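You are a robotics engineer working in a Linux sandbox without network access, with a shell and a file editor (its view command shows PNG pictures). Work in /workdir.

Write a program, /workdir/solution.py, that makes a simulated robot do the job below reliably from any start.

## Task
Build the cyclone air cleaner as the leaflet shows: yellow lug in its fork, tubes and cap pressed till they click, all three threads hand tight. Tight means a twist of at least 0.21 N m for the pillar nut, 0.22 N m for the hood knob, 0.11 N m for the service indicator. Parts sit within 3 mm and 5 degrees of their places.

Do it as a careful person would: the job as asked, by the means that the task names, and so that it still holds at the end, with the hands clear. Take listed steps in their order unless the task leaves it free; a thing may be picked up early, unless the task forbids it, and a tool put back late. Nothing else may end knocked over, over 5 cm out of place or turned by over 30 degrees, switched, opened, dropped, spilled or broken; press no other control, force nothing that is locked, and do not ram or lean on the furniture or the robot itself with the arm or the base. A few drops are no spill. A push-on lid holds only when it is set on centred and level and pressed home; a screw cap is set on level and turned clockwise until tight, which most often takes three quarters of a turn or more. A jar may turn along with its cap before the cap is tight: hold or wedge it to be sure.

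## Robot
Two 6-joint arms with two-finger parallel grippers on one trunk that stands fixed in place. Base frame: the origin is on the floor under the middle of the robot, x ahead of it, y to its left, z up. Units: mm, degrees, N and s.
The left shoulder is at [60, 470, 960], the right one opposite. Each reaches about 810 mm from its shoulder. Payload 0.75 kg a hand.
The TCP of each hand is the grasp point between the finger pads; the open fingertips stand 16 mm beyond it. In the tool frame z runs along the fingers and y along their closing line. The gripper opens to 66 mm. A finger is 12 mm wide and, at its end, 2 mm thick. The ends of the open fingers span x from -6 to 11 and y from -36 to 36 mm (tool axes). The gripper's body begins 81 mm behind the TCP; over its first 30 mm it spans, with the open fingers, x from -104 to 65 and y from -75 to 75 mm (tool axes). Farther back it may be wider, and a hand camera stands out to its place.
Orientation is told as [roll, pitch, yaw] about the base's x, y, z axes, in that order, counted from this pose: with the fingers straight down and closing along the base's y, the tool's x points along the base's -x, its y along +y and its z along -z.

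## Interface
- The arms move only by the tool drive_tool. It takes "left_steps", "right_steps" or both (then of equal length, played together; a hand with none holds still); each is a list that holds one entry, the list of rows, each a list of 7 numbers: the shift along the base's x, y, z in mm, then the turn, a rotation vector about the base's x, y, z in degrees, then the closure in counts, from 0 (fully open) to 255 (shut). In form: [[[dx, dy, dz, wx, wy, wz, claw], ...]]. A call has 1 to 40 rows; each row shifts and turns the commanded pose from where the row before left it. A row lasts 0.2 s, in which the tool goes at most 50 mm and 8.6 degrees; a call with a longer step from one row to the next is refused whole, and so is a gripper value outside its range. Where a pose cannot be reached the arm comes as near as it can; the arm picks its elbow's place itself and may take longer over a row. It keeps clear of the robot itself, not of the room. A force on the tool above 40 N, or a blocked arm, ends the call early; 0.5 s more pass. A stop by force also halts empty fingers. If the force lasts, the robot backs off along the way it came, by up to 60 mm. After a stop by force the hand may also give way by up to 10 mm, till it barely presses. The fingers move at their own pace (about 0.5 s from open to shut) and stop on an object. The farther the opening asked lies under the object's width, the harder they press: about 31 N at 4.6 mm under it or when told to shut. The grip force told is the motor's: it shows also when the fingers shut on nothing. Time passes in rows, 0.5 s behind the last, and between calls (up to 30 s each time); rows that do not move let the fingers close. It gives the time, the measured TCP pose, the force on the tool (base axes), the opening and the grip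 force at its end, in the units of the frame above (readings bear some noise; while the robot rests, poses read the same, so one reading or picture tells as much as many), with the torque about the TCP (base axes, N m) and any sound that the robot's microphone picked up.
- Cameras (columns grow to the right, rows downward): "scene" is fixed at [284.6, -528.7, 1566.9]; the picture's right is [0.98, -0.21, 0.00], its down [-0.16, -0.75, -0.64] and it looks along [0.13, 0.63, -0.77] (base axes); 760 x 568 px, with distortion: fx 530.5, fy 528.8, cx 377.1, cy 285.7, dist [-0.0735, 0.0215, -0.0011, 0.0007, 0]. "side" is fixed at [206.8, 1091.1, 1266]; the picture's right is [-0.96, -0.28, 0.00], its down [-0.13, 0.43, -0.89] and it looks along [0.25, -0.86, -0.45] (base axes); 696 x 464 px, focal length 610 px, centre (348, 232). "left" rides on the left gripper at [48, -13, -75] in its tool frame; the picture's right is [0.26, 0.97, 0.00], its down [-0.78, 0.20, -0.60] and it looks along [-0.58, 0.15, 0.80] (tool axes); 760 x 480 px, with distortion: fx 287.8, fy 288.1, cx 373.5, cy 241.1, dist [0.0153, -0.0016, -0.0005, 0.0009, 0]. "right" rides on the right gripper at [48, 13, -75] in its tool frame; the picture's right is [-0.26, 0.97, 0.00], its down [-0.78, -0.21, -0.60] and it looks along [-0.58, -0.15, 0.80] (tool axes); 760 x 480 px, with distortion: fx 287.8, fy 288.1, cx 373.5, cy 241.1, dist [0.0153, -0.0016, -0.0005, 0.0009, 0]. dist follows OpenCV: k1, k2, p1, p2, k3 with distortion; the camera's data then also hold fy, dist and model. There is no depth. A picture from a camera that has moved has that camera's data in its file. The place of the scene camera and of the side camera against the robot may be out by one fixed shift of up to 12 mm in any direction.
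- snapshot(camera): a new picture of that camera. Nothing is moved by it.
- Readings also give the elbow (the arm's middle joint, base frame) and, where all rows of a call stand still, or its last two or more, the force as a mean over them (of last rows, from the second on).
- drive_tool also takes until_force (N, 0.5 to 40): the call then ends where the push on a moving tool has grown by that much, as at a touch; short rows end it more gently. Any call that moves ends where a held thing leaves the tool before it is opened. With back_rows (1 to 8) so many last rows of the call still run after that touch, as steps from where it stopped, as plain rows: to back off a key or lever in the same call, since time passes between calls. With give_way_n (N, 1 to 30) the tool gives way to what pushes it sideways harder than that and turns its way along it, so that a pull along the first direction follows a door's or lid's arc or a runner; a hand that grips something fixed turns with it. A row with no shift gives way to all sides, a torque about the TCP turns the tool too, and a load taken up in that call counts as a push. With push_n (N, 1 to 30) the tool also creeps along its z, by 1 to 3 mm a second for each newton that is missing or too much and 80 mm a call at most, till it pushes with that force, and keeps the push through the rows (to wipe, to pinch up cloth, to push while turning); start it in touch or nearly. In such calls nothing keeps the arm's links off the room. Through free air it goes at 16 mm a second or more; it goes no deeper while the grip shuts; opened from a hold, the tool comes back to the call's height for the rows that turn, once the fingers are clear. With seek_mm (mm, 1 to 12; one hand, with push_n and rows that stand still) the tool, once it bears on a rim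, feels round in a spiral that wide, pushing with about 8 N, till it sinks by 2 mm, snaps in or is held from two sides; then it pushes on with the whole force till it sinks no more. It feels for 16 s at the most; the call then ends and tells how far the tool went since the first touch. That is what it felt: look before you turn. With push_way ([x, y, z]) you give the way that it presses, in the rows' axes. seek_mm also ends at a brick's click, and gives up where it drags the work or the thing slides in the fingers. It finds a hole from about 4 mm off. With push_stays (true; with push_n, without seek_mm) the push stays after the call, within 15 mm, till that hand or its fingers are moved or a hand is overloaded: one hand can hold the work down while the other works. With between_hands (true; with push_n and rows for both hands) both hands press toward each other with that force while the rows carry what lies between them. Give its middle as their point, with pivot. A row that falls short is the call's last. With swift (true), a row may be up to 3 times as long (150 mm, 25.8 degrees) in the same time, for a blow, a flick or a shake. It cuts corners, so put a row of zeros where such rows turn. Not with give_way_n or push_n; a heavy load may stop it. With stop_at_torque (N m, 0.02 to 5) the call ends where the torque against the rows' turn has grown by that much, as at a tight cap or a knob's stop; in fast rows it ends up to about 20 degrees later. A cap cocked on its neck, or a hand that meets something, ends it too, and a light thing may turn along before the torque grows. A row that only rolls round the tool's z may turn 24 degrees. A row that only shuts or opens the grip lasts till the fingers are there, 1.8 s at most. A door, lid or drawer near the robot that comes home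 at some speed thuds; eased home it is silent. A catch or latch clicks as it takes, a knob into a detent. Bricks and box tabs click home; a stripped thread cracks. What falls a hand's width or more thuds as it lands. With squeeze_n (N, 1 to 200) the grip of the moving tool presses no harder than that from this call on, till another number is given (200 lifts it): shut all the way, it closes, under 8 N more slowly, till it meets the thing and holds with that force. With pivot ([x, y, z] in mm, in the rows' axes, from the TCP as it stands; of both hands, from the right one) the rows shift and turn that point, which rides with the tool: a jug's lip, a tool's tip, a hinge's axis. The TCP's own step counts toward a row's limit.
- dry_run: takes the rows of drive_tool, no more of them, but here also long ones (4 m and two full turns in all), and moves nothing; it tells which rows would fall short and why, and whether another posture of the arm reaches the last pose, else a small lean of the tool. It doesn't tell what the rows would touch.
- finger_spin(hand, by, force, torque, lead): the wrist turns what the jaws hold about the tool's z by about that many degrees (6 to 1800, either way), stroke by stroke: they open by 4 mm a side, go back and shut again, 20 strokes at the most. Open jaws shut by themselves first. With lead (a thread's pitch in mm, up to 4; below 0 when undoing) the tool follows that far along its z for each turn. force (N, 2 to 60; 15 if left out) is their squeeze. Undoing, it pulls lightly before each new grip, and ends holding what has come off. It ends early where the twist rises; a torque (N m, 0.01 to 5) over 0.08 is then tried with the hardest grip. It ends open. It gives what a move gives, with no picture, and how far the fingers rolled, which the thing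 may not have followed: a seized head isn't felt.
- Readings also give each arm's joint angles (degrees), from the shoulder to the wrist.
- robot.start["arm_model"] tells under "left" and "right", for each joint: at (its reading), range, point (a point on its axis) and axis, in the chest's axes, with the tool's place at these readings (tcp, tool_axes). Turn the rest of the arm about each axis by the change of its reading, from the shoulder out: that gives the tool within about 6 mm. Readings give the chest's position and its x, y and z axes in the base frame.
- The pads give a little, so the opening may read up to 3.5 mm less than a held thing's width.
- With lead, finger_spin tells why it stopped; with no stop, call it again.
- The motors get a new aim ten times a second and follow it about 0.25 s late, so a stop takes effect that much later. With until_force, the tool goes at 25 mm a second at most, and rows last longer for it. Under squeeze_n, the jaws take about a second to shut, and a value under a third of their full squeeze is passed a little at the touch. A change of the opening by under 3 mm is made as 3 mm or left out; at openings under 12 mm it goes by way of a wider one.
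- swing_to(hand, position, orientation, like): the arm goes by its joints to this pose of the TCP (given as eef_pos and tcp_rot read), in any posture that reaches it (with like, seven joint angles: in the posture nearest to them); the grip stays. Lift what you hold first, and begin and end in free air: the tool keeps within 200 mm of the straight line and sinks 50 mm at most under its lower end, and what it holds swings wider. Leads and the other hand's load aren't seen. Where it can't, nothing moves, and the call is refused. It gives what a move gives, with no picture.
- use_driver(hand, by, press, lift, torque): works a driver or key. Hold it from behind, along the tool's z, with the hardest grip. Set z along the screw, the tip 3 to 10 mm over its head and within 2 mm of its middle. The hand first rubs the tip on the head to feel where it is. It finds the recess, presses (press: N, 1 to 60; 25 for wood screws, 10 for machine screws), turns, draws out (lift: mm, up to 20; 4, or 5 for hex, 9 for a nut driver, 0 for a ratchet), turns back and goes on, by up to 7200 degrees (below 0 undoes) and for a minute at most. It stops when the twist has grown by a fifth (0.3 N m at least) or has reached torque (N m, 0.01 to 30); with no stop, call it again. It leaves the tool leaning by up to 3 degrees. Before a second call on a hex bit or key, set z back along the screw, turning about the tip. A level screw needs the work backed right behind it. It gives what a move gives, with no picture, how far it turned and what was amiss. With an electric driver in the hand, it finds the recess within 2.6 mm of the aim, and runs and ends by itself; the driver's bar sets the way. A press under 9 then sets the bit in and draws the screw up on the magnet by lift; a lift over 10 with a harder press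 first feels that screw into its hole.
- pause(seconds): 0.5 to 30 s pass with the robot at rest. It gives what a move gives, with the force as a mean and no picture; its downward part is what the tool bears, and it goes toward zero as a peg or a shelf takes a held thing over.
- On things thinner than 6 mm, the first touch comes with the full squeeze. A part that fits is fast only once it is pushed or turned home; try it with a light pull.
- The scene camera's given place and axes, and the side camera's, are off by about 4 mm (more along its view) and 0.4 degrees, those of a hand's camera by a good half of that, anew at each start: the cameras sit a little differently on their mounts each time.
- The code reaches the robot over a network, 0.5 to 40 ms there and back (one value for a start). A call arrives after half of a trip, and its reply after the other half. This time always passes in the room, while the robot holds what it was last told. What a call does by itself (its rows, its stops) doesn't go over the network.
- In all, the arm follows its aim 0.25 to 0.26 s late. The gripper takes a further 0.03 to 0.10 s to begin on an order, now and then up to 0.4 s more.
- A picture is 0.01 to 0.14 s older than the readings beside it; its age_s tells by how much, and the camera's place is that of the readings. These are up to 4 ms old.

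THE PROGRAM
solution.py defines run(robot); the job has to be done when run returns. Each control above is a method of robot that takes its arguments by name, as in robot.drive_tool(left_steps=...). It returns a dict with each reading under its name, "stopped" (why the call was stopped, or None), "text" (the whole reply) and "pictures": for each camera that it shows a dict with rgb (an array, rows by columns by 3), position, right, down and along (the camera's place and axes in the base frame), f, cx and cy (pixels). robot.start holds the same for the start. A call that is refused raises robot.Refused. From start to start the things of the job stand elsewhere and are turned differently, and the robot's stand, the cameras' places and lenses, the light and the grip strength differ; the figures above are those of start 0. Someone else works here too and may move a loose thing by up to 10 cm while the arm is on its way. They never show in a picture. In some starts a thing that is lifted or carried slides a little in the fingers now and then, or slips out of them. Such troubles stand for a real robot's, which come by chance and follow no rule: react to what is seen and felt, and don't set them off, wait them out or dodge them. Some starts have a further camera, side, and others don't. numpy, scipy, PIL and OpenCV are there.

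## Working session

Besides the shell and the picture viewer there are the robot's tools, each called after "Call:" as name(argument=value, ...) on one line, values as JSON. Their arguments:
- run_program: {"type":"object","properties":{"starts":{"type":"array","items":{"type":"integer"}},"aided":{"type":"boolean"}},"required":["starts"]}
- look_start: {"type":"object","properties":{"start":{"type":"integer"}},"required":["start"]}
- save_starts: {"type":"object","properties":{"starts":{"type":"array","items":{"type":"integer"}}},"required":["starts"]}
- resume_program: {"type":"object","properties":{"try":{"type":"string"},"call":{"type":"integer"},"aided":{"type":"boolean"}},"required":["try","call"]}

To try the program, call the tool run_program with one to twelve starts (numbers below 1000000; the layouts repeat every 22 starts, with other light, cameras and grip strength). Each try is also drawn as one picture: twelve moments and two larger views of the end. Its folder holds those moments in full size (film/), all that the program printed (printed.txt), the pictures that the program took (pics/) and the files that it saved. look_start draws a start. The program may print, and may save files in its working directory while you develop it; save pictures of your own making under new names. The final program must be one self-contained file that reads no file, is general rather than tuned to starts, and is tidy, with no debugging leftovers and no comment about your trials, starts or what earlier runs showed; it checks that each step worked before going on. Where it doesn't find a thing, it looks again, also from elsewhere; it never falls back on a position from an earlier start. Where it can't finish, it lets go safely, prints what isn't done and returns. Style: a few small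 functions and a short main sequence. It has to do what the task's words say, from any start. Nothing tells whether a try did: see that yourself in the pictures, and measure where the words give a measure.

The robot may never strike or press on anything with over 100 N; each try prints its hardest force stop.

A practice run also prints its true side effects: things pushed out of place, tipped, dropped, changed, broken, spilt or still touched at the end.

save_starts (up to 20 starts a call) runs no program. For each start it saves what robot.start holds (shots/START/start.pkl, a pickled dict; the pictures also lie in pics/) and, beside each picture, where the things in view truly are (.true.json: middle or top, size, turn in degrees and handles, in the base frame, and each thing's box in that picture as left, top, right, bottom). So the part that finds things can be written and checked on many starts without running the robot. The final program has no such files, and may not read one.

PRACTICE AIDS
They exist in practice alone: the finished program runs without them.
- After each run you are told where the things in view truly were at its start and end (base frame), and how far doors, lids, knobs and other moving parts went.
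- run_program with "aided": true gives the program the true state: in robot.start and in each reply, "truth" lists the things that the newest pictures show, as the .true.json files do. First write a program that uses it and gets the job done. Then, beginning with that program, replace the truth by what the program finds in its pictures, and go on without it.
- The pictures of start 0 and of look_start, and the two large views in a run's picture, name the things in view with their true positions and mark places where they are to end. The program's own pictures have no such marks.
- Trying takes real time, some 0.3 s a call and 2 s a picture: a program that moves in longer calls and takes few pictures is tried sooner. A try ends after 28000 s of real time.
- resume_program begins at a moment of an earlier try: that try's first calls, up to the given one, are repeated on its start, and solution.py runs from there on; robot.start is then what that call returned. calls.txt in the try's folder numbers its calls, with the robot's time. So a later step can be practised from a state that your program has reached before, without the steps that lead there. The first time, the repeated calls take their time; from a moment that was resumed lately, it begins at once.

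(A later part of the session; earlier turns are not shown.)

```bash
cd /workdir/dev; cat src/70_plan.py; cat src/20_shapes.py
```

```text
# ---------------------------------------------------------------- choosing grips and places

SPINS = turn("z", np.arange(0, 360, 10))
PALM = grid((-104, 65), (-75, 75), [-81], [1])
SKEWS = (0, -12, 12, -24, 24, -36, 36, -48, 48)
LEANS = (0, 10, 20, 30, 38, 45, 52, 60, 75, 90, 105, 120, 135)


@dataclass
class Hold:
    """How a kind of part is gripped: the pads' height for a grip along and across its axis, its width there, and
    how far the hand may lean off the axis."""
    along: float
    across: float
    width: float
    lean: float
    weight: float = 0
    squeeze: float = 200


HOLDS = {"cap": Hold(7.5, 8, 48.6, 45), "indicator": Hold(30, 28, 26, 135), "safety element": Hold(46, 38, 52, 135, 0.04),
         "main element": Hold(74, 77, 34, 52, 0.15), "washer": Hold(0, 0, 30, 38, squeeze=10),
         "nut": Hold(18, 12, 30, 135, 0.1), "head": Hold(72, 72, 26, 52, 0.15), "tube": Hold(34, 32, 27, 135),
         "hood": Hold(27, 28, 36, 52, 0.08), "knob": Hold(11, 11, 36, 135)}


@dataclass(order=True)
class Move:
    """A way to carry a part: the arm, the tool's pose in the part's frame, the part's pose at the end, and the angle
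    by which the closing fingers have to turn the part."""
    cost: float = np.inf
    part: Part = field(default=None, compare=False)
    arm: Arm = field(default=None, compare=False)
    grip: np.ndarray = field(default=None, compare=False)
    goal: np.ndarray = field(default=None, compare=False)
    skew: float = 0


def pinch(kind, lean):
    """The tool's pose in a part's frame that pinches it across its axis, leaning off the axis by an angle."""
    tips = 0.5 + 5 * (abs(np.sin(np.radians(lean))) + abs(np.cos(np.radians(lean))))
    height = HOLDS[kind].along if abs(lean) < 25 else HOLDS[kind].across
    return shift(0, 0, max(height, tips)) @ turn("y", lean) @ DOWN @ shift(-PAD)


def grips(part, most):
    """The grips that lean off the part's axis by so much at most; beyond 90 degrees, also those from end to end."""
    found = [pinch(part.kind, lean) for lean in sorted({*LEANS, *np.negative(LEANS)}, key=abs) if abs(lean) <= most]
    if most > 90 and part.height < 50:
        found += [shift(0, 0, part.height / 2) @ turn("x", side) @ shift(-PAD) for side in (-90, 90)]
    return found


def grip_width(part, grip):
    return part.height if abs(grip[2, 1]) > 0.7 else HOLDS[part.kind].width


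def opening(part, grip, skew=0):
    return min(66, grip_width(part, grip) + 11 + 0.6 * abs(skew))


def skewed(part, grip, skew):
    """The part's pose after it has been turned on the bench about the spot that the pads grip."""
    spot = apply(part.pose @ grip, PAD)[0]
    return shift(spot) @ turn("z", skew) @ shift(-spot) @ part.pose


def pose_cost(bench, arm, poses, gap=None, *ignored):
    """How awkward tool poses are; with a gap given, also how cramped."""
    cost = (tilt(-poses) / 60) ** 2 + (poses[..., 2, 1] / 0.2) ** 2
    cost[(cost > 8) | ((poses[..., 2, :] @ PALM.T).min(-1) < bench.level + 2)] = np.inf
    if np.isfinite(cost).any():
        cost[cost < 9] += strain(arm, poses[cost < 9])[1]
    if gap is not None and np.isfinite(cost).any():
        room = bench.hand_room(arm, poses[np.isfinite(cost)], gap, *ignored, limit=12)
        cost[np.isfinite(cost)] += np.where(room > -3.5, 5 * np.exp(-room.clip(-4) / 3), np.inf)
    return cost


def hands(bench, part):
    return list(itertools.product(bench.arms, grips(part, HOLDS[part.kind].lean)))


def taking_costs(bench, part, *ignored, skews=SKEWS):
    """What it costs to take a part, for each arm and grip, each skew and each turn about the part's axis."""
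    skews = skews if abs(part.pose[2, 2]) < 0.5 and part.height < 50 else [0]
    return np.array([[pose_cost(bench, arm, skewed(part, grip, skew) @ SPINS @ grip, opening(part, grip, skew), part, *ignored)
                      + abs(skew) / 3 + 3 * abs(grip[2, 1]) for skew in skews] for arm, grip in hands(bench, part)])


def fitting_costs(bench, part, step):
    """What it costs to set a part in, for each arm and grip and each turn; on a thread, the wrist needs room to turn."""
    costs = np.full((len(hands(bench, part)), len(SPINS)), np.inf)
    for k, grip in enumerate(grips(part, step.lean)):
        poses = step.seat(bench) @ SPINS @ grip
        q, arriving = strain(bench.left, shift(step.above * UP) @ poses)
        wound = 0 if step.lean else 9 * ramp(q[:, 5], 80, 30)
        costs[k] = pose_cost(bench, bench.left, poses, opening(part, grip), part) + arriving / 2 + wound
    return costs


def fitting_move(bench, part, step):
    """The best way for the left arm to carry a part straight to its seat; only the head has to arrive in one turn."""
    costs = taking_costs(bench, part, skews=[0])[:, 0, :, None] + fitting_costs(bench, part, step)[:, None]
    if part.kind == "head":
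        costs[:, ~np.eye(len(SPINS), dtype=bool)] = np.inf
    hand, i, j = np.unravel_index(costs.argmin(), costs.shape)
    arm, grip = hands(bench, part)[hand]
    return Move(costs.min(), part, arm, SPINS[i] @ grip, step.seat(bench) @ SPINS[j] @ inv(SPINS[i]))


def free_spots(bench, part, radius):
    """Well-spread spots on the bench or the rack where a part can be set down, and what speaks against each."""
    rack, spots = bench.part("rack"), grid(range(220, 760, 12), range(-420, 760, 12), [bench.level])
    inset = ((apply(inv(rack.pose), spots)[:, None, :2] - bench.area) * [[1], [-1]]).min((1, 2))
    deck = apply(rack.pose, grid([0], [54] if radius > 40 else (6, 32, 58, 84, 110), [18]))
    spots = np.vstack([spots[inset > 25 + radius / 2], deck])
    column, on_rack = spots[:, None] + np.outer((2, 15, 40), UP), spots[:, 2] > bench.level + 9
    room = np.where(on_rack, *(bench.room(column, part, ground, limit=150).min(1) for ground in (rack, None))) - radius
    room = np.min([room, *(ghost.distance(spots * [1, 1, 0] + (bench.level + 2) * UP) - radius for ghost in bench.reserved)], 0)
    tower = norm((spots - bench.part("canister").middle)[:, :2], axis=1) - radius
    cost, chosen = 0.5 * on_rack + 2 * ramp(room, 45, 8) + 1.5 * ramp(tower, 180, 100), []
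    for k in np.argsort(cost + abs(spots[:, 1]) / 150):
        if room[k] > 8 and (norm(spots[chosen] - spots[k], axis=1) > 24 + abs(spots[k, 1]) / 6).all():
            chosen.append(k)
    return spots[chosen], cost[chosen]


def resting_places(bench, part):
    """Poses in which a part can wait, standing or lying, and the toll for a stop in each."""
    places, tolls = [], []
    if part.kind != "indicator":
        spots, cost = free_spots(bench, part, part.radius)
        places, tolls = [shift(spots)], [cost + 2 * (part.kind == "tube")]
    if part.kind in ("tube", "nut", "indicator", "knob"):
        lean, height = next(way for way in RESTING[part.kind] if way[0] % 180)
        spots, cost = free_spots(bench, part, part.size)
        places.append((shift(spots)[:, None] @ SPINS[::2] @ placed(part.kind, (0, 0, height), 0, lean).pose).reshape(-1, 4, 4))
        tolls.append(np.repeat(cost, len(SPINS[::2])))
    return np.concatenate(places), np.concatenate(tolls) + 3


def hop_costs(first, costs, tolls, extra=0):
    """The least cost between one end of a part's journey and each resting place, with up to two stops between them."""
    least = (costs + first).min(1) + extra
    for _ in range(2):
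        least = np.minimum(least, (costs + (costs + (least + tolls)[:, None]).min(0)).min(1))
    return least


def parking_move(bench, part, for_long=False):
    """The first move of the cheapest journey to a part's seat on which it is set down and taken anew at least once.

    Resting places are only checked for room once they turn out to lie on that journey.
    """
    step = next(step for step in STEPS if step.kind == part.kind)
    options, (places, tolls) = hands(bench, part), resting_places(bench, part)
    taking, last = taking_costs(bench, part), fitting_costs(bench, part, step).min(1)
    if last.min() > 9:
        last[:len(grips(part, step.lean))] = 5
    turns = np.stack([pose_cost(bench, arm, places[:, None] @ (SPINS @ grip)) for arm, grip in options], 1)
    first, endwise, unchecked = taking.min((1, 2)), [1.5 * abs(grip[2, 1]) for _, grip in options], np.ones(len(places), bool)
    lingering = 9 * for_long * ramp(norm(places[:, :3, 3] - bench.relay, axis=1) - part.size, 170, 80)
    while len(places):
        costs = turns.min(2) + endwise
        onward = tolls + hop_costs(last, costs, tolls)
        through = hop_costs(first, costs, tolls, lingering) + onward
        batch = [k for k in np.argsort(through) if unchecked[k] and through[k] < through.min() + 0.5][:12]
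        if not batch:
            costs += first + (onward + lingering)[:, None]
            place, hand = np.unravel_index(costs.argmin(), costs.shape)
            (arm, grip), (skew, i) = options[hand], divmod(taking[hand].argmin(), len(SPINS))
            goal = places[place] @ SPINS[turns[place, hand].argmin()] @ inv(SPINS[i])
            return Move(costs.min(), part, arm, SPINS[i] @ grip, goal, SKEWS[skew])
        for hand, (arm, grip) in enumerate(options):
            turns[batch, hand] = pose_cost(bench, arm, places[batch, None] @ (SPINS @ grip), opening(part, grip), part)
        unchecked[batch] = False
    return Move()


# ---------------------------------------------------------------- shapes of the parts

GREEN, PALE, DARK, RED, YELLOW, BLUE, BEIGE, GREY, PLEATS, HOLE, BRASS = range(11)


def drum(colour, low, high, radius, top=None, bore=0, at=(0, 0), half=(999, 999)):
    """A solid on a part's z axis: a cylinder or cone, which may be bored through or cut to a box."""
    top = top or radius
    return (*at, (low + high) / 2, *half, (high - low) / 2, (radius + top) / 2, (top - radius) / (high - low), bore, colour)


def block(colour, low, high, half, at=(0, 0), corner=0):
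    return drum(colour, low, high, norm(half) - corner, at=at, half=half)


def hole(height, radius, at, depth=8):
    return drum(HOLE, height - depth, height + 0.05, radius, at=at)


TUBE_HOLES = apply(turn("z", np.arange(0, 360, 60)), [[46, 0, 0]])[:, 0, :2]
SHAPES = {name: np.array(solids, float) for name, solids in {
    "rack": [block(PALE, 0, 18, (65, 140)), *(hole(18, 11.5, at) for at in grid((-30, 30), (6, 58, 110))),
             hole(18, 15.6, (32, -50)), hole(18, 5.5, (32, -108)),
             drum(PALE, 18, 26, 7.5, at=(-32, -50)), drum(PALE, 26, 35, 3.5, at=(-32, -50))],
    "canister": [drum(DARK, 3, 84, 70, bore=65.5), drum(GREY, 3, 7.5, 65.5), drum(GREY, 7.5, 15, 18),
                 drum(GREY, 15, 108, 4), drum(BRASS, 3, 44.5, 11, bore=6, at=(-112.5, 0)),
                 drum(DARK, 3, 61, 21, at=(110.5, 0)), hole(61, 17, (110.5, 0)), block(GREY, 0, 3, (140, 75), corner=6),
                 *(block(YELLOW, 66, 87, (2.5, 4.5), (x, -76.5)) for x in (-10.5, 10.5))],
    "head": [drum(DARK, 0, 48, 70), drum(DARK, 48, 92, 13, bore=4.5), block(YELLOW, 1, 17, (6, 5), (0, -75)),
             *(hole(48, 11, at) for at in TUBE_HOLES)],
    "main element": [drum(BEIGE, 0, 6, 52), drum(PLEATS, 6, 60, 51), drum(BEIGE, 60, 66, 52), drum(BEIGE, 66, 84, 17, bore=4.5)],
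    "hood": [drum(RED, 0, 18, 82, 62), drum(RED, 18, 36, 18, bore=4.5)],
    "safety element": [drum(BLUE, 0, 5, 26), drum(GREY, 5, 53, 25.5), drum(BLUE, 53, 58, 26, bore=4.5)],
    "cap": [drum(BLUE, 0, 14.7, 24.3)],
    "nut": [drum(BRASS, 0, 18.5, 15, bore=4), drum(GREY, 18.5, 93, 3.5), drum(GREY, 93, 107, 3.9)],
    "indicator": [drum(BRASS, 0, 8.5, 4.5), drum(DARK, 8.5, 20.5, 13.5), drum(YELLOW, 20.5, 33.5, 12.7),
                  drum(RED, 33.5, 38.2, 12.7), drum(DARK, 38.2, 43.2, 13.5), drum(DARK, 43.2, 45.2, 13.5, 11.5),
                  drum(RED, 45.2, 47.2, 5)],
    "washer": [drum(RED, 0, 5, 15, bore=4.7)],
    "knob": [drum(DARK, 0, 19, 18), drum(DARK, 19, 22, 18, 15)],
    "tube": [drum(PALE, 0, 1.3, 9.7, 11, bore=8.2), drum(PALE, 1.3, 12, 11, bore=8.2), drum(PALE, 12, 46, 13.5, bore=11)],
}.items()}


def outside(solids, offsets):
    """How far points, given from each solid's middle, lie outside these solids."""
    half, (radius, slope, bore) = solids[:, 3:6], solids[:, 6:9].T
    beyond, r = abs(offsets) - half, np.hypot(offsets[..., 0], offsets[..., 1])
    wall = (r - radius - slope * offsets[..., 2]) / np.hypot(1, slope)
    return np.maximum.reduce([wall, np.where(bore > 0, bore - r, wall), *np.moveaxis(beyond, -1, 0)])


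@dataclass(eq=False)
class Part:
    kind: str
    pose: np.ndarray
    quality: float = 0.0

    @property
    def solids(self):
        return SHAPES[self.kind]

    @cached_property
    def height(self):
        return (self.solids[:, 2] + self.solids[:, 5]).max()

    @cached_property
    def radius(self):
        return (norm(self.solids[:, :2], axis=1) + self.solids[:, 6] + abs(self.solids[:, 7]) * self.solids[:, 5]).max()

    @cached_property
    def size(self):
        return np.hypot(self.radius, self.height / 2)

    @property
    def middle(self):
        return self.pose[:3, 3] + self.pose[:3, 2] * self.height / 2

    def distance(self, points):
        local = (points - self.pose[:3, 3]) @ self.pose[:3, :3]
        gaps, void = outside(self.solids, local[..., None, :] - self.solids[:, :3]), self.solids[:, -1] == HOLE
        solid = gaps[..., ~void].min(-1)
        return np.maximum(solid, -gaps[..., void].min(-1)) if void.any() else solid

    def cast(self, eyes, rays):
        """How far each ray goes before it hits the part, and the colour there."""
        start = ((eyes - self.pose[:3, 3]) @ self.pose[:3, :3])[:, None] - self.solids[:, :3]
        way = (rays @ self.pose[:3, :3])[:, None] + 1e-7
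        half, (radius, slope, bore, colour) = self.solids[:, 3:6], self.solids[:, 6:].T
        hits = [((-np.sign(way) * half - start) / way).max(-1)]
        for r, growth, sign in ((radius + slope * start[..., 2], slope * way[..., 2], -1), (bore, 0, 1)):
            a = (way[..., :2] ** 2).sum(-1) - growth ** 2
            b = (way * start)[..., :2].sum(-1) - r * growth
            c = (start[..., :2] ** 2).sum(-1) - r ** 2
            hits.append((sign * np.sqrt(np.maximum(b * b - a * c, 0)) - b) / a)
        hits = np.array(hits)
        hits = np.where((outside(self.solids, start + hits[..., None] * way) < 0.01) & (hits > 0), hits, np.inf).min(0)
        return hits.min(1), colour[hits.argmin(1)]

    def outline(self, eye):
        """Points on the rims and flanks of the part as seen from the eye, and the outline's direction at each."""
        points, tangents = [], []
        eye = apply(inv(self.pose), eye)[0]
        pitch = 2 + self.size / 20
        for x, y, z, hx, hy, hz, radius, slope, bore, _ in self.solids:
            for r, dz in {(radius - slope * hz, -hz), (radius + slope * hz, hz), (bore, -hz), (bore, hz)}:
                if r > 0:
                    angle = np.linspace(0.1, 0.1 + 2 * np.pi, int(6 * r / pitch) + 9)
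                    rim = np.c_[np.clip(r * np.cos(angle), -hx, hx), np.clip(r * np.sin(angle), -hy, hy), 0 * angle]
                    points.append(rim[1:] + [x, y, z + dz])
                    tangents.append(np.roll(rim[1:], -1, 0) - rim[:-1])
            sine = (radius + slope * (eye[2] - z)) / np.hypot(eye[0] - x, eye[1] - y)
            if abs(sine) < 1 and radius < hx and hz > 1.2:
                for angle in np.arctan2(eye[1] - y, eye[0] - x) + np.arccos(sine) * np.array([-1, 1]):
                    out = np.array([np.cos(angle), np.sin(angle), 0])
                    along = np.linspace(-hz, hz, int(2 * hz / pitch) + 3)[1:-1, None]
                    points.append([x, y, z] + radius * out + along * (UP + slope * out))
                    tangents.append(0 * along + UP + slope * out)
        return apply(self.pose, np.vstack(points)), np.vstack(tangents) @ self.pose[:3, :3].T


def cast(parts, eyes, rays):
    """Distance to the first part on each ray and its colour; the bench's colour where there is none."""
    eyes, rays = np.broadcast_arrays(eyes, rays)
    depth, colour = np.full(len(rays), np.inf), np.full(len(rays), GREEN)
    for part in parts:
        k = np.flatnonzero(norm(np.cross(part.middle - eyes, rays), axis=1) < part.size)
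        if len(k):
            far, shade = part.cast(eyes[k], rays[k])
            colour[k] = np.where(far < depth[k], shade, colour[k])
            depth[k] = np.minimum(far, depth[k])
    return depth, colour
```

```bash
cd /workdir/dev; cat src/55_find.py; cat dbg.py job.py; cat tr.sh
```

```text
# ---------------------------------------------------------------- finding parts

CELL, LAYERS = 3, np.array([4, 14, 24, 46, 62, 84])
# The ways in which a part may rest: its tilt and the height of its middle over the bench.
RESTING = {"cap": [(0, 7)], "nut": [(97, 8), (0, 58)], "indicator": [(90, 14), (0, 33), (180, 24)],
           "washer": [(0, 3), (0, 24)], "knob": [(0, 11), (0, 28), (90, 18), (180, 11)],
           "tube": [(90, 13.5), (0, 23), (0, 33), (180, 23)]}


def placed(kind, middle, yaw=0, lean=0):
    part = Part(kind, shift(middle) @ turn("z", yaw) @ turn("y", lean))
    part.pose = part.pose @ shift(0, 0, -part.height / 2)
    return part


def best_views(views, part, others, count=5):
    """The views that show the part largest and least hidden."""
    def worth(view):
        points = part.middle + 0.5 * part.size * grid((-1, 0, 1), (-1, 0, 1), (0.2,))
        far = norm(points - view.eye, axis=1)
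        clear = cast(others, view.eye, unit(points - view.eye))[0] > far - 5
        return (view.shows(points) & clear).mean() ** 2 * (view.eye[2] - part.middle[2]) / far.mean() ** 2

    return sorted(views, key=worth, reverse=True)[:count]


def disc(radius):
    return cv2.getStructuringElement(cv2.MORPH_ELLIPSE, (2 * (radius // CELL) + 1,) * 2)


class Chart:
    """The colours that the views agree on, in level layers over a stretch of the bench."""

    def __init__(self, views, level, low, high):
        self.views, self.level, self.low = views, level, np.array(low)
        self.cells = np.moveaxis(np.mgrid[low[0]:high[0]:CELL, low[1]:high[1]:CELL], 0, -1)
        self.layers = []
        for z in level + LAYERS:
            points = np.dstack([self.cells, np.full(self.cells.shape[:2], z)])
            total, count = 0, 1e-3
            for view in views:
                pixels, drop = view.project(points), view.eye[2] - z
                weight = sample(view.free, pixels) * (drop / norm(points - view.eye, axis=-1)) ** 5 * 300 / drop
                weight = weight[..., None].astype(np.float32)
                total, count = total + weight * view.colours(sample(view.smooth, pixels)), count + weight
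            self.layers.append(np.moveaxis(total / count, -1, 0).copy())
        self.bare = cv2.morphologyEx(np.uint8(self.layers[0][GREEN] > 0.5), cv2.MORPH_OPEN, disc(5))
        self.bench = cv2.fillConvexPoly(0 * self.bare, cv2.convexHull(cv2.findNonZero(self.bare)), 1)

    def at(self, image, points):
        return sample(image, (points[..., 1::-1] - self.low[::-1]) / CELL)

    def clutter(self, known):
        """Cells under large things that are no known parts."""
        covered = self.layers[0][GREEN] < 0.25
        for part in known:
            eyes = np.c_[self.cells.reshape(-1, 2), np.full(covered.size, self.level + 300)]
            covered &= cast([part], eyes, -UP)[1].reshape(covered.shape) == GREEN
        return cv2.morphologyEx(np.uint8(covered), cv2.MORPH_OPEN, disc(48))

    def likeness(self, part):
        """For each cell, how much the chart there looks like this part, which stands over the origin."""
        steps = np.arange(-(part.size // CELL) - 4, part.size // CELL + 5) * CELL
        depth, colour = (v.reshape(len(steps), -1) for v in cast([part], grid(steps, steps, [200]), -UP))
        layer = abs(np.minimum(depth, 200)[..., None] + LAYERS - 195).argmin(-1)
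        total, count = 0, 0
        for k, c in {*zip(layer.ravel(), colour.ravel())}:
            inner = (layer == k) & (colour == c)
            if c not in (GREEN, HOLE):
                around = cv2.dilate(np.uint8(inner), np.ones((7, 7))) * (colour == GREEN)
                kernel, share = inner / inner.sum() - 0.6 * around / max(around.sum(), 1), np.sqrt(inner.sum())
                total, count = total + share * cv2.filter2D(self.layers[k][c], -1, kernel), count + share
        return total / count

    def guesses(self, kind, lean, height, known, count):
        """The likeliest places and turns of a part that rests in one way."""
        yaws = np.arange(0, 360, 15) if lean % 180 or kind in ("rack", "canister", "head") else np.zeros(1)
        maps = np.array([self.likeness(placed(kind, (0, 0, height), yaw, lean)) for yaw in yaws])
        middles = np.dstack([self.cells, np.full(maps.shape[1:], self.level + height)])
        maps *= cv2.dilate(self.bench, disc(6)) * (1 - self.clutter(known) if kind in RESTING else 1)
        maps *= np.minimum(*(norm(self.cells - shoulder(side)[:2], axis=-1) for side in (-1, 1))) < 790
        for part in known:
            near = norm(middles - part.middle, axis=-1) < part.size
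            maps[:, near] *= part.distance(middles[near] + 2 * UP) > -4
        for _ in range(count):
            k, *cell = np.unravel_index(maps.argmax(), maps.shape)
            guess = placed(kind, middles[*cell], yaws[k], lean)
            if maps[k, *cell] < 0.08:
                return
            yield guess
            maps[np.multiply.outer(abs(wrap(yaws - yaws[k])) < 50, norm(middles - guess.middle, axis=-1) < 14)] = 0

    def fits(self, guesses, known, reaches):
        """Fits from these guesses that can stand where they are, best first.

        It counts against a fit that it is tipped, and against a tube that it lies by a sheet of paper.
        """
        white = (self.layers[0][PALE] - self.layers[0][DARK]).clip(0)
        paper, fits = cv2.blur(self.clutter(known) * white, (25, 25)), []
        for guess in guesses:
            views = best_views(self.views, guess, known)
            for tipping in (0.1, 25) if guess.kind in RESTING else (1,):
                part = fit(guess, views, known, (20, 20, 6, tipping, tipping, 30), reaches=reaches)
                tipped = min(abs(tilt(part.pose) - lean) for lean in (0, 90, 97, 180))
                part.quality *= 1 - 0.08 * ramp(tipped, 1, 5) - self.at(paper, part.middle) * (part.kind == "tube")
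                if part.quality > 0.12 and stands_free(part, known, self.level):
                    fits.append(part)
        return sorted(fits, key=lambda part: -part.quality - 0.02 * part.pose[2, 2])

    def find(self, kind, known, count=1):
        """The parts of a kind that fit the pictures best and do not overlap known parts."""
        ways = RESTING.get(kind, [(0, Part(kind, None).height / 2)])
        guesses = [guess for lean, height in ways
                   for guess in self.guesses(kind, lean, height, known, 4 + (6 + 4 * count) * (lean % 180 > 0))]
        for rack in (part for part in known if part.kind == "rack" and kind in ("tube", "indicator", "nut")):
            guesses += [Part(kind, rack.pose @ shift(x, y, 10)) for x, y in rack.solids[1:9, :2]]
        likely, found = [], []
        for part in self.fits(guesses, known, (8, 5, 3, 1.5, 1)):
            if len(likely) < count + 4 and all(norm(part.middle - other.middle) > 20 for other in likely):
                likely.append(part)
        for part in self.fits([twin for part in likely for twin in look_alikes(part)], known, (6, 3, 2, 1)):
            if len(found) < count and stands_free(part, found, self.level):
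                found.append(grounded(part, self.level))
        return found


def grounded(part, level):
    """The part, lifted or lowered onto the bench or the rack if it was fitted only a little off them."""
    lowest = part.outline(part.middle + 500)[0][:, 2].min() - level
    for deck in (0, 18):
        if abs(lowest - deck) < 3.5:
            part.pose = shift(0, 0, deck - lowest) @ part.pose
    return part


def stands_free(part, others, level):
    """Whether a part can be where it was fitted: on or near the bench, and not inside anything."""
    points = part.outline(part.middle + 500)[0]
    core = np.vstack([points, (points + part.middle) / 2]) if part.kind in ("tube", "knob") else points
    inside = any(norm(part.middle - other.middle) < 10 or (other.distance(core) < -2.5).mean() > 0.08 for other in others)
    return -5 < points[:, 2].min() - level < 34 and not inside


def look_alikes(part):
    """A part in its pose, in nearby ones, and in those in which it looks much the same."""
    changes = [np.eye(4)]
    if part.kind in ("tube", "knob"):
        changes += [shift(0, 0, part.height + along) @ turn("y", 180) for along in (-3, 3)]
    if part.kind in ("canister", "rack"):
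        changes.append(turn("z", 180))
    poses = [part.pose @ change for change in changes]
    if part.kind in RESTING and tilt(part.pose) > 45:
        poses += [moved(part.pose, [0, 0, 0, 0, 0, yaw]) for yaw in (-9, 9)]
    return [Part(part.kind, pose) for pose in poses]


def lug_votes(head, views, others):
    """For each sixth of a turn, how much the views speak for the head's lug being there."""
    spots = apply(head.pose @ turn("z", np.arange(0, 360, 60)), grid((-3, 3), (-74, -78), (17.5,))).reshape(-1, 3)
    votes = np.zeros(len(spots))
    for view in views:
        clear = cast([head, *others], view.eye, unit(spots - view.eye))[0] > norm(spots - view.eye, axis=1) - 2
        yellow = view.colours(sample(view.smooth, view.project(spots)))[:, YELLOW]
        votes = votes + (view.shows(spots) & clear) * (yellow - 0.2)
    return votes.reshape(6, -1).mean(1)


# ---- development aids (not part of the final program)
import pickle, time, traceback
np.set_printoptions(precision=1, suppress=True, linewidth=200)
VIEWS = []; TRUTH = {}
NAMES = {'cleaner canister':'canister','cyclone head':'head','hood knob':'knob','pillar nut':'nut','rain hood':'hood','sealing washer':'washer','service indicator':'indicator','swirl tube':'tube','transit cap':'cap'}
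_log = open('trace.txt', 'w', buffering=1)
TEXTS = open('texts.txt', 'w', buffering=1)
def note(*a): print(*a, file=_log)
class Spy:
    STD = ('eef_pos','tcp_rot','wrist_force','moment','finger_gap','grasp_force','joint angles','elbow','mean force','z of')
    def __init__(s, robot): s.r = robot; s.start = robot.start; s.Refused = robot.Refused; s.n = CALL0; s.bench = None
    def __getattr__(s, name):
        def call(**k):
            if s.bench and name == 'swing_to' and hasattr(s.bench, 'skyline'): STATES[s.n] = state(s.bench)
            s.n += 1
            try: r = getattr(s.r, name)(**k)
            except s.Refused as e: note('#%d' % s.n, name, 'REFUSED', e); raise
            if name == 'snapshot':
                s.truth = r.get('truth'); return r
            h = k.get('hand') or ('left' if 'left_steps' in k else 'right' if 'right_steps' in k else None)
            ex = {a: b for a, b in r.items() if b is not None and not a.endswith(s.STD) and a not in ('text','time','pictures','truth','chest position','chest axes','stops so far')}
            if h or ex:
                h = h or 'left'; o = {a: b for a, b in k.items() if not a.endswith('steps') and a not in ('hand','position','orientation','like')}
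                rows = np.array(k.get(h + '_steps', [[[0] * 7]])[0])
                note('   #%d %.0fs %s %s' % (s.n, r['time'], name[:5], h[0]), *([len(rows), rows[:, :3].sum(0)] if name == 'drive_tool' else []), 'p', np.array(r[h + '_eef_pos']), 'F', np.array(r.get(h + '_mean force', r[h + '_wrist_force'])).round(), 'Mz', r[h + '_moment'][2], 'gap', r[h + '_finger_gap'], o or '', ex or '')
            if ex or name == 'finger_spin': TEXTS.write('#%d %s\n\n' % (s.n, r['text']))
            return r
        return call
STATES = {}; CALL0 = 0
def state(b):
    return pickle.dumps(dict(arms=[{k: v for k, v in a.__dict__.items() if k not in ('robot', 'reply', 'held')} | {'held': b.parts.index(a.held) if a.held else None} for a in b.arms],
        parts=[p.__dict__ for p in b.parts], fitted=[b.parts.index(p) for p in b.fitted], level=b.level))
def restore(b, st, base, live=True):
    st = pickle.loads(st); b.parts = [Part(p['kind'], p['pose']) for p in st['parts']]
    for p, d in zip(b.parts, st['parts']): p.__dict__.update(d)
    b.fitted = [b.parts[i] for i in st['fitted']]; b.level = st['level']
    for a, d in zip(b.arms, st['arms']):
        a.__dict__.update(d); a.held = None if d['held'] is None else b.parts[d['held']]
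    b.chart = Chart.__new__(Chart); b.chart.__dict__.update(base['chart']); b.chart.views = []; b.skyline = base['skyline']; b.area = base['area']
_vi = View.__init__
def _view(self, arm, picture):
    _vi(self, arm, picture); self.n = len(VIEWS)
    VIEWS.append(dict(name=arm.name, read=arm.read, gap=arm.gap, error=arm.error, call=arm.robot.n, truth=arm.robot.truth, state=state(arm.robot.bench) if hasattr(arm.robot.bench, 'skyline') else None,
        pic=dict(picture, rgb=cv2.imencode('.jpg', picture['rgb'], [cv2.IMWRITE_JPEG_QUALITY, 97, cv2.IMWRITE_JPEG_SAMPLING_FACTOR, cv2.IMWRITE_JPEG_SAMPLING_FACTOR_444])[1])))
    note('   #%d view %d' % (arm.robot.n, self.n))
View.__init__ = _view
def true(kind, near=None):
    T = [t for t in VIEWS[-1]['truth'] or [] if NAMES.get(t['name'], t['name']) == kind]
    if T:
        t = min(T, key=lambda t: norm(np.array(t['centre']) - (0 if near is None else near))); return 'TRUE %s %s yaw %s tilt %s' % (kind, t['centre'], t['yaw'], t['tilt']) + ''.join(' %s=%s' % kv for kv in t.items() if kv[0] not in ('name','centre','size','yaw','tilt','foot_top_z','box'))
    return ''
def tell(p): return '%s %s tilt %.1f yaw %.1f q %.2f' % (p.kind, p.middle, tilt(p.pose), bearing(p.pose[:, 0]), p.quality)
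def dump(b):
    base = dict(chart={k: v for k, v in b.chart.__dict__.items() if k in ('level', 'low', 'cells', 'bare', 'bench')}, skyline=b.skyline, area=b.area) if hasattr(b, 'skyline') else None
    pickle.dump(dict(views=VIEWS, states=STATES, base=base), open('log.pkl', 'wb'))
RESUME = None
def start(robot):
    global CALL0
    if RESUME:
        import base64, zlib
        CALL0, st, base = pickle.loads(zlib.decompress(base64.b64decode(RESUME)))
    spy = Spy(robot); b = spy.bench = Bench(spy)
    if RESUME: restore(b, st, base)
    else:
        b.survey(); note('level %.1f' % b.level, *[a.error for a in b.arms])
        for p in b.parts: note(tell(p))
    return b
def run(robot):
    b = start(robot)
    try: main(b)
    except Exception: note(traceback.format_exc()); print(traceback.format_exc()[-600:])
    dump(b)
def main(b):
    if not b.fitted:
        pull_closer(b); gather(b)
    for step in STEPS[len(b.fitted):UNTIL]:
        note('=== STEP', step.kind, b.left.robot.n, 'cpu %d' % time.process_time())
        part = place(b, step)
        b.fitted.append(part)
        fasten(b, part, step)
    for arm in b.arms: b.go_home(arm)
    note('DONE'); print('DONE')
UNTIL = None
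#!/bin/bash
# tr.sh run : the trace without routine calls
grep -v '^   #.*gap [0-9.]* *$' /workdir/runs/${1/_/_start}${3-*}/trace.txt | grep -v ' view \|squeeze_n.: [0-9]*} $' | sed 's/  */ /g; s/\[ /[/g; s/\.0\b//g; s/TRUE canister.*//' | cut -c1-${2:-260}
```

```bash
cd /workdir/dev; ./tr.sh 035_1 170 | grep -E "stroke|STEP" | cut -c1-190; cat x_nut.py
```

```text
=== STEP cap 101 cpu 99
=== STEP indicator 153 cpu 100
 stroke 1 6 6 2 1 3 8 2 9 3 2 2 3 [0.3 -0.7 9. ] 25.2 TRUE indicator [510, 447, 802] yaw 83 tilt 0
 stroke 2 1 1 1 1 2 4 5 5 1 6 5 2 [-0.9 1.2 7.2] 24.6 TRUE indicator [510, 447, 801] yaw 131 tilt 0
 stroke 2 6 4 2 1 1 2 5 2 3 4 0 1 [-0.1 0.3 7.6] 24.6 TRUE indicator [511, 447, 800] yaw 180 tilt 0
 stroke 5 3 0 0 4 19 44 47 [-1.1 -0.1 4.3] 24.9 TRUE indicator [512, 447, 799] yaw -132 tilt 0
=== STEP safety element 281 cpu 104
=== STEP main element 349 cpu 107
=== STEP washer 402 cpu 108
=== STEP nut 457 cpu 110
 stroke 4 6 1 2 5 4 6 4 2 3 7 6 2 [-3.1 0.2 6.2] 28.8 TRUE nut [510, 335, 897] yaw 137 tilt 0
 stroke 3 9 2 4 7 2 1 2 4 6 1 6 -2 [-0.4 0.5 4.2] 28.8 TRUE nut [510, 335, 896] yaw -174 tilt 0
 stroke 2 6 4 4 1 5 1 1 3 6 4 6 2 [1.9 -0.7 3.4] 28.8 TRUE nut [510, 335, 895] yaw -124 tilt 0
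 stroke 6 7 3 -1 5 1 0 2 4 8 4 3 5 [-0.1 0.9 4.5] 28.8 TRUE nut [510, 335, 894] yaw -75 tilt 0
 stroke 7 7 6 7 4 5 3 7 3 5 6 8 3 [-0.6 0.6 0.6] 28.8 TRUE nut [510, 335, 893] yaw -26 tilt 0
 stroke 2 2 4 -1 -2 3 5 3 7 3 4 4 5 [-0.8 -0.7 8. ] 29.1 TRUE nut [507, 336, 892] yaw 22 tilt 0
 stroke 2 1 1 12 7 6 0 5 7 5 11 18 15 [3.3 -1.2 7.8] 28.8 TRUE nut [507, 336, 891] yaw 72 tilt 0
 stroke 36 37 43 [-2.8 0.3 5.9] 28.8 TRUE nut [507, 336, 890] yaw 171 tilt 0
 stroke 33 35 42 [0.7 -0.9 0.3] 28.8 TRUE nut [507, 336, 890] yaw 171 tilt 0
 stroke 33 31 41 [-0.5 -0.4 1.9] 28.8 TRUE nut [507, 336, 890] yaw 171 tilt 0
=== STEP head 682 cpu 114
=== STEP tube 748 cpu 115
=== STEP tube 786 cpu 117
=== STEP tube 848 cpu 122
=== STEP tube 906 cpu 126
=== STEP tube 961 cpu 131
=== STEP tube 1023 cpu 135
=== STEP hood 1076 cpu 138
=== STEP knob 1132 cpu 140
 stroke 2 6 2 4 7 3 5 5 4 7 7 4 3 [-1. -0.4 0.1] 34.8 TRUE knob [505, 337, 949] yaw 45 tilt 0
 stroke 8 4 5 5 5 8 2 5 5 8 6 5 4 [-2.6 0.1 -1. ] 34.8 TRUE knob [504, 337, 948] yaw 94 tilt 0
 stroke 8 7 6 6 3 4 6 5 8 6 4 8 5 [-1.4 0.7 0.7] 34.5 TRUE knob [501, 339, 947] yaw 143 tilt 0
 stroke 5 10 2 5 8 7 5 1 2 1 3 5 6 [1.7 0.3 -0.2] 33.9 TRUE knob [499, 340, 946] yaw -167 tilt 0
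 stroke 6 8 5 10 6 5 2 5 7 7 6 4 6 [-2.5 0.7 -0.1] 33.9 TRUE knob [497, 342, 945] yaw -116 tilt 0
 stroke 6 6 5 7 5 4 5 7 2 9 8 6 45 [-0.5 -0.8 0.5] 33.9 TRUE knob [494, 343, 944] yaw -68 tilt 0
 stroke 76 8 67 62 [-4.1 1. -2.8] 33.9 TRUE knob [492, 345, 943] yaw -16 tilt 0
TH = [2106, 166]
def steps(b, angle, n, until=99):
    arm = b.left; out = []; high = 0
    for _ in range(n):
        arm.roll(angle); arm.look()
        T = {x['name']: x for x in VIEWS[-1]['truth']}; y = T['pillar nut']['yaw'] - T['cleaner canister']['yaw']; TH[:] = TH[0] - wrap(y - TH[1]), y
        out.append('%d,%dN@%d' % (100 * arm.twist, arm.force[2], TH[0] - 2160) + "'" * int(891 + 837 - T['pillar nut']['centre'][2] - T['pillar nut']['foot_top_z'][0]))
        high += arm.twist > 0.25
        if high >= until: break
    note('steps', angle, *out, 'gap', arm.gap, arm.force, 'z %.1f' % (arm.pose[2, 3] - b.level), [(T[k]['yaw'], T[k]['foot_top_z']) for k in ('sealing washer', 'main element')], arm.heard)
def again(b, part, room=30):
    arm = b.left; arm.grip(45); arm.glide(shift(5 * UP) @ arm.pose); regrip(b, part); arm.swing(arm.q)
def main(b):
    arm = b.left; part = b.part('nut'); part.pose[2, 3] += 1
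    regrip(b, part); arm.swing(arm.q)
    steps(b, 12, 16, 4)
    again(b, part)
    steps(b, -3, 5)
    steps(b, 12, 10)
    arm.press(12)
    steps(b, 24, 6, 3)
    again(b, part); arm.press(12)
    steps(b, 24, 8, 3)
    again(b, part)
    steps(b, -3, 6)
    steps(b, 12, 6)
    arm.press(-6)
    steps(b, -3, 8)
```

```bash
cd /workdir/dev; for r in 041 042 043; do echo $r; grep -h '^steps' ../runs/${r}_start*/trace.txt | cut -c1-230; done
```

```text
041
steps -5 -9,5N@112 -28,6N@112 -32,7N@115 -21,8N@118 -28,8N@122 -19,8N@127 -14,8N@133 -9,8N@138 -4,7N@143 -4,7N@148 gap 28.8 [-2.1  1.7  7.4] z 130.6 [837.0, 944.0] [508.0, 336.0, 891.0] 
steps 5 0,7N@144 6,7N@139 6,7N@135 17,2N@130 26,4N@126 23,2N@122 23,0N@122 28,0N@120 30,0N@116 34,0N@112 39,2N@112 28,2N@112 12,2N@112 25,3N@112 gap 28.8 [ 1.  -0.5  3.6] z 129.8 [837.0, 944.0] [508.0, 336.0, 891.0] 
042
steps 4 4,-4N@-73 2,-5N@-69 7,-5N@-65 3,-4N@-61 6,-6N@-57 4,-5N@-53 4,-4N@-49 2,-7N@-45 2,-5N@-41 3,-4N@-37 3,-4N@-33 6,-5N@-29 2,-6N@-25 3,-6N@-21 7,-2N@-17 5,-1N@-13 4,-4N@-9 3,-4N@-5 0,-3N@-1 1,1N@3 5,0N@7 3,-3N@11 6,-2N@14 3,-
steps -4 -16,-1N@43' -17,-1N@42' -24,-2N@42' -25,0N@39' -26,0N@36' -5,0N@30' -5,0N@26' -5,1N@22' -6,0N@19' -5,0N@14 -5,1N@11 -5,0N@6 -3,0N@3 -7,0N@-2 gap 28.8 [-4.7  1.3  0.6] z 128.0 {'name': 'sealing washer', 'centre': [507.0, 3
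043
steps 12 2,-6N@-64 4,-7N@-52 3,-4N@-40 3,-6N@-28 4,-5N@-16 5,-5N@-4 3,-5N@8 5,-4N@20' 16,-2N@31' 26,-3N@35' 45,0N@41' 21,-3N@44' 34,-3N@45' 31,0N@50' gap 28.8 [-0.7  0.3 -0.1] z 128.7 [(-136.0, [832.0, 837.0]), (121.0, [748.0, 832
steps -3 -28,0N@50' -32,0N@50' -46,-1N@50' -37,-3N@50' -33,-2N@49' gap 28.8 [ 1.5  0.1 -2.9] z 127.2 [(-136.0, [832.0, 837.0]), (122.0, [748.0, 832.0])] 
steps 12 19,-1N@49' 40,-1N@50' 25,-3N@50' 28,-2N@51' 25,-3N@51' 27,0N@51' 28,-2N@51' 27,-2N@51' 26,-2N@52' 24,-1N@52' gap 28.8 [-2.6  0.9 -1.2] z 129.2 [(-136.0, [832.0, 837.0]), (121.0, [748.0, 832.0])] 
steps 24 11,2N@62' 9,2N@70' 9,2N@74' 4,6N@89' 3,6N@113' 3,6N@137' gap 28.8 [ 5.3 -1.6  6.3] z 126.6 [(-136.0, [832.0, 837.0]), (121.0, [748.0, 832.0])] 
steps 24 15,3N@144' 31,3N@154' 11,4N@161' 11,5N@163'' 22,5N@181'' 5,7N@198'' 14,6N@200'' 15,8N@199'' gap 28.8 [-5.9  2.3  8.3] z 126.2 [(-136.0, [831.0, 836.0]), (121.0, [748.0, 832.0])] 
steps -3 -9,0N@200' -10,0N@200' -18,-2N@200' -28,0N@200' -39,-3N@200' -34,-1N@200' gap 28.8 [ 0.3  0.6 -1.1] z 128.4 [(-136.0, [832.0, 837.0]), (122.0, [748.0, 832.0])] 
steps 12 30,0N@200' 23,-2N@200' 39,-1N@200' 25,0N@200' 41,0N@200' 19,0N@200' gap 28.8 [-4.9  0.5  0.1] z 129.0 [(-136.0, [832.0, 837.0]), (122.0, [748.0, 832.0])] 
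steps -3 -49,-3N@200' -31,-4N@200' -28,-2N@200' -22,-1N@200' -11,-1N@200' -25,-1N@200' -30,-6N@200' -36,-7N@200' gap 28.8 [ 1.2 -0.5 -7.5] z 129.6 [(-136.0, [832.0, 837.0]), (122.0, [748.0, 832.0])] 
```

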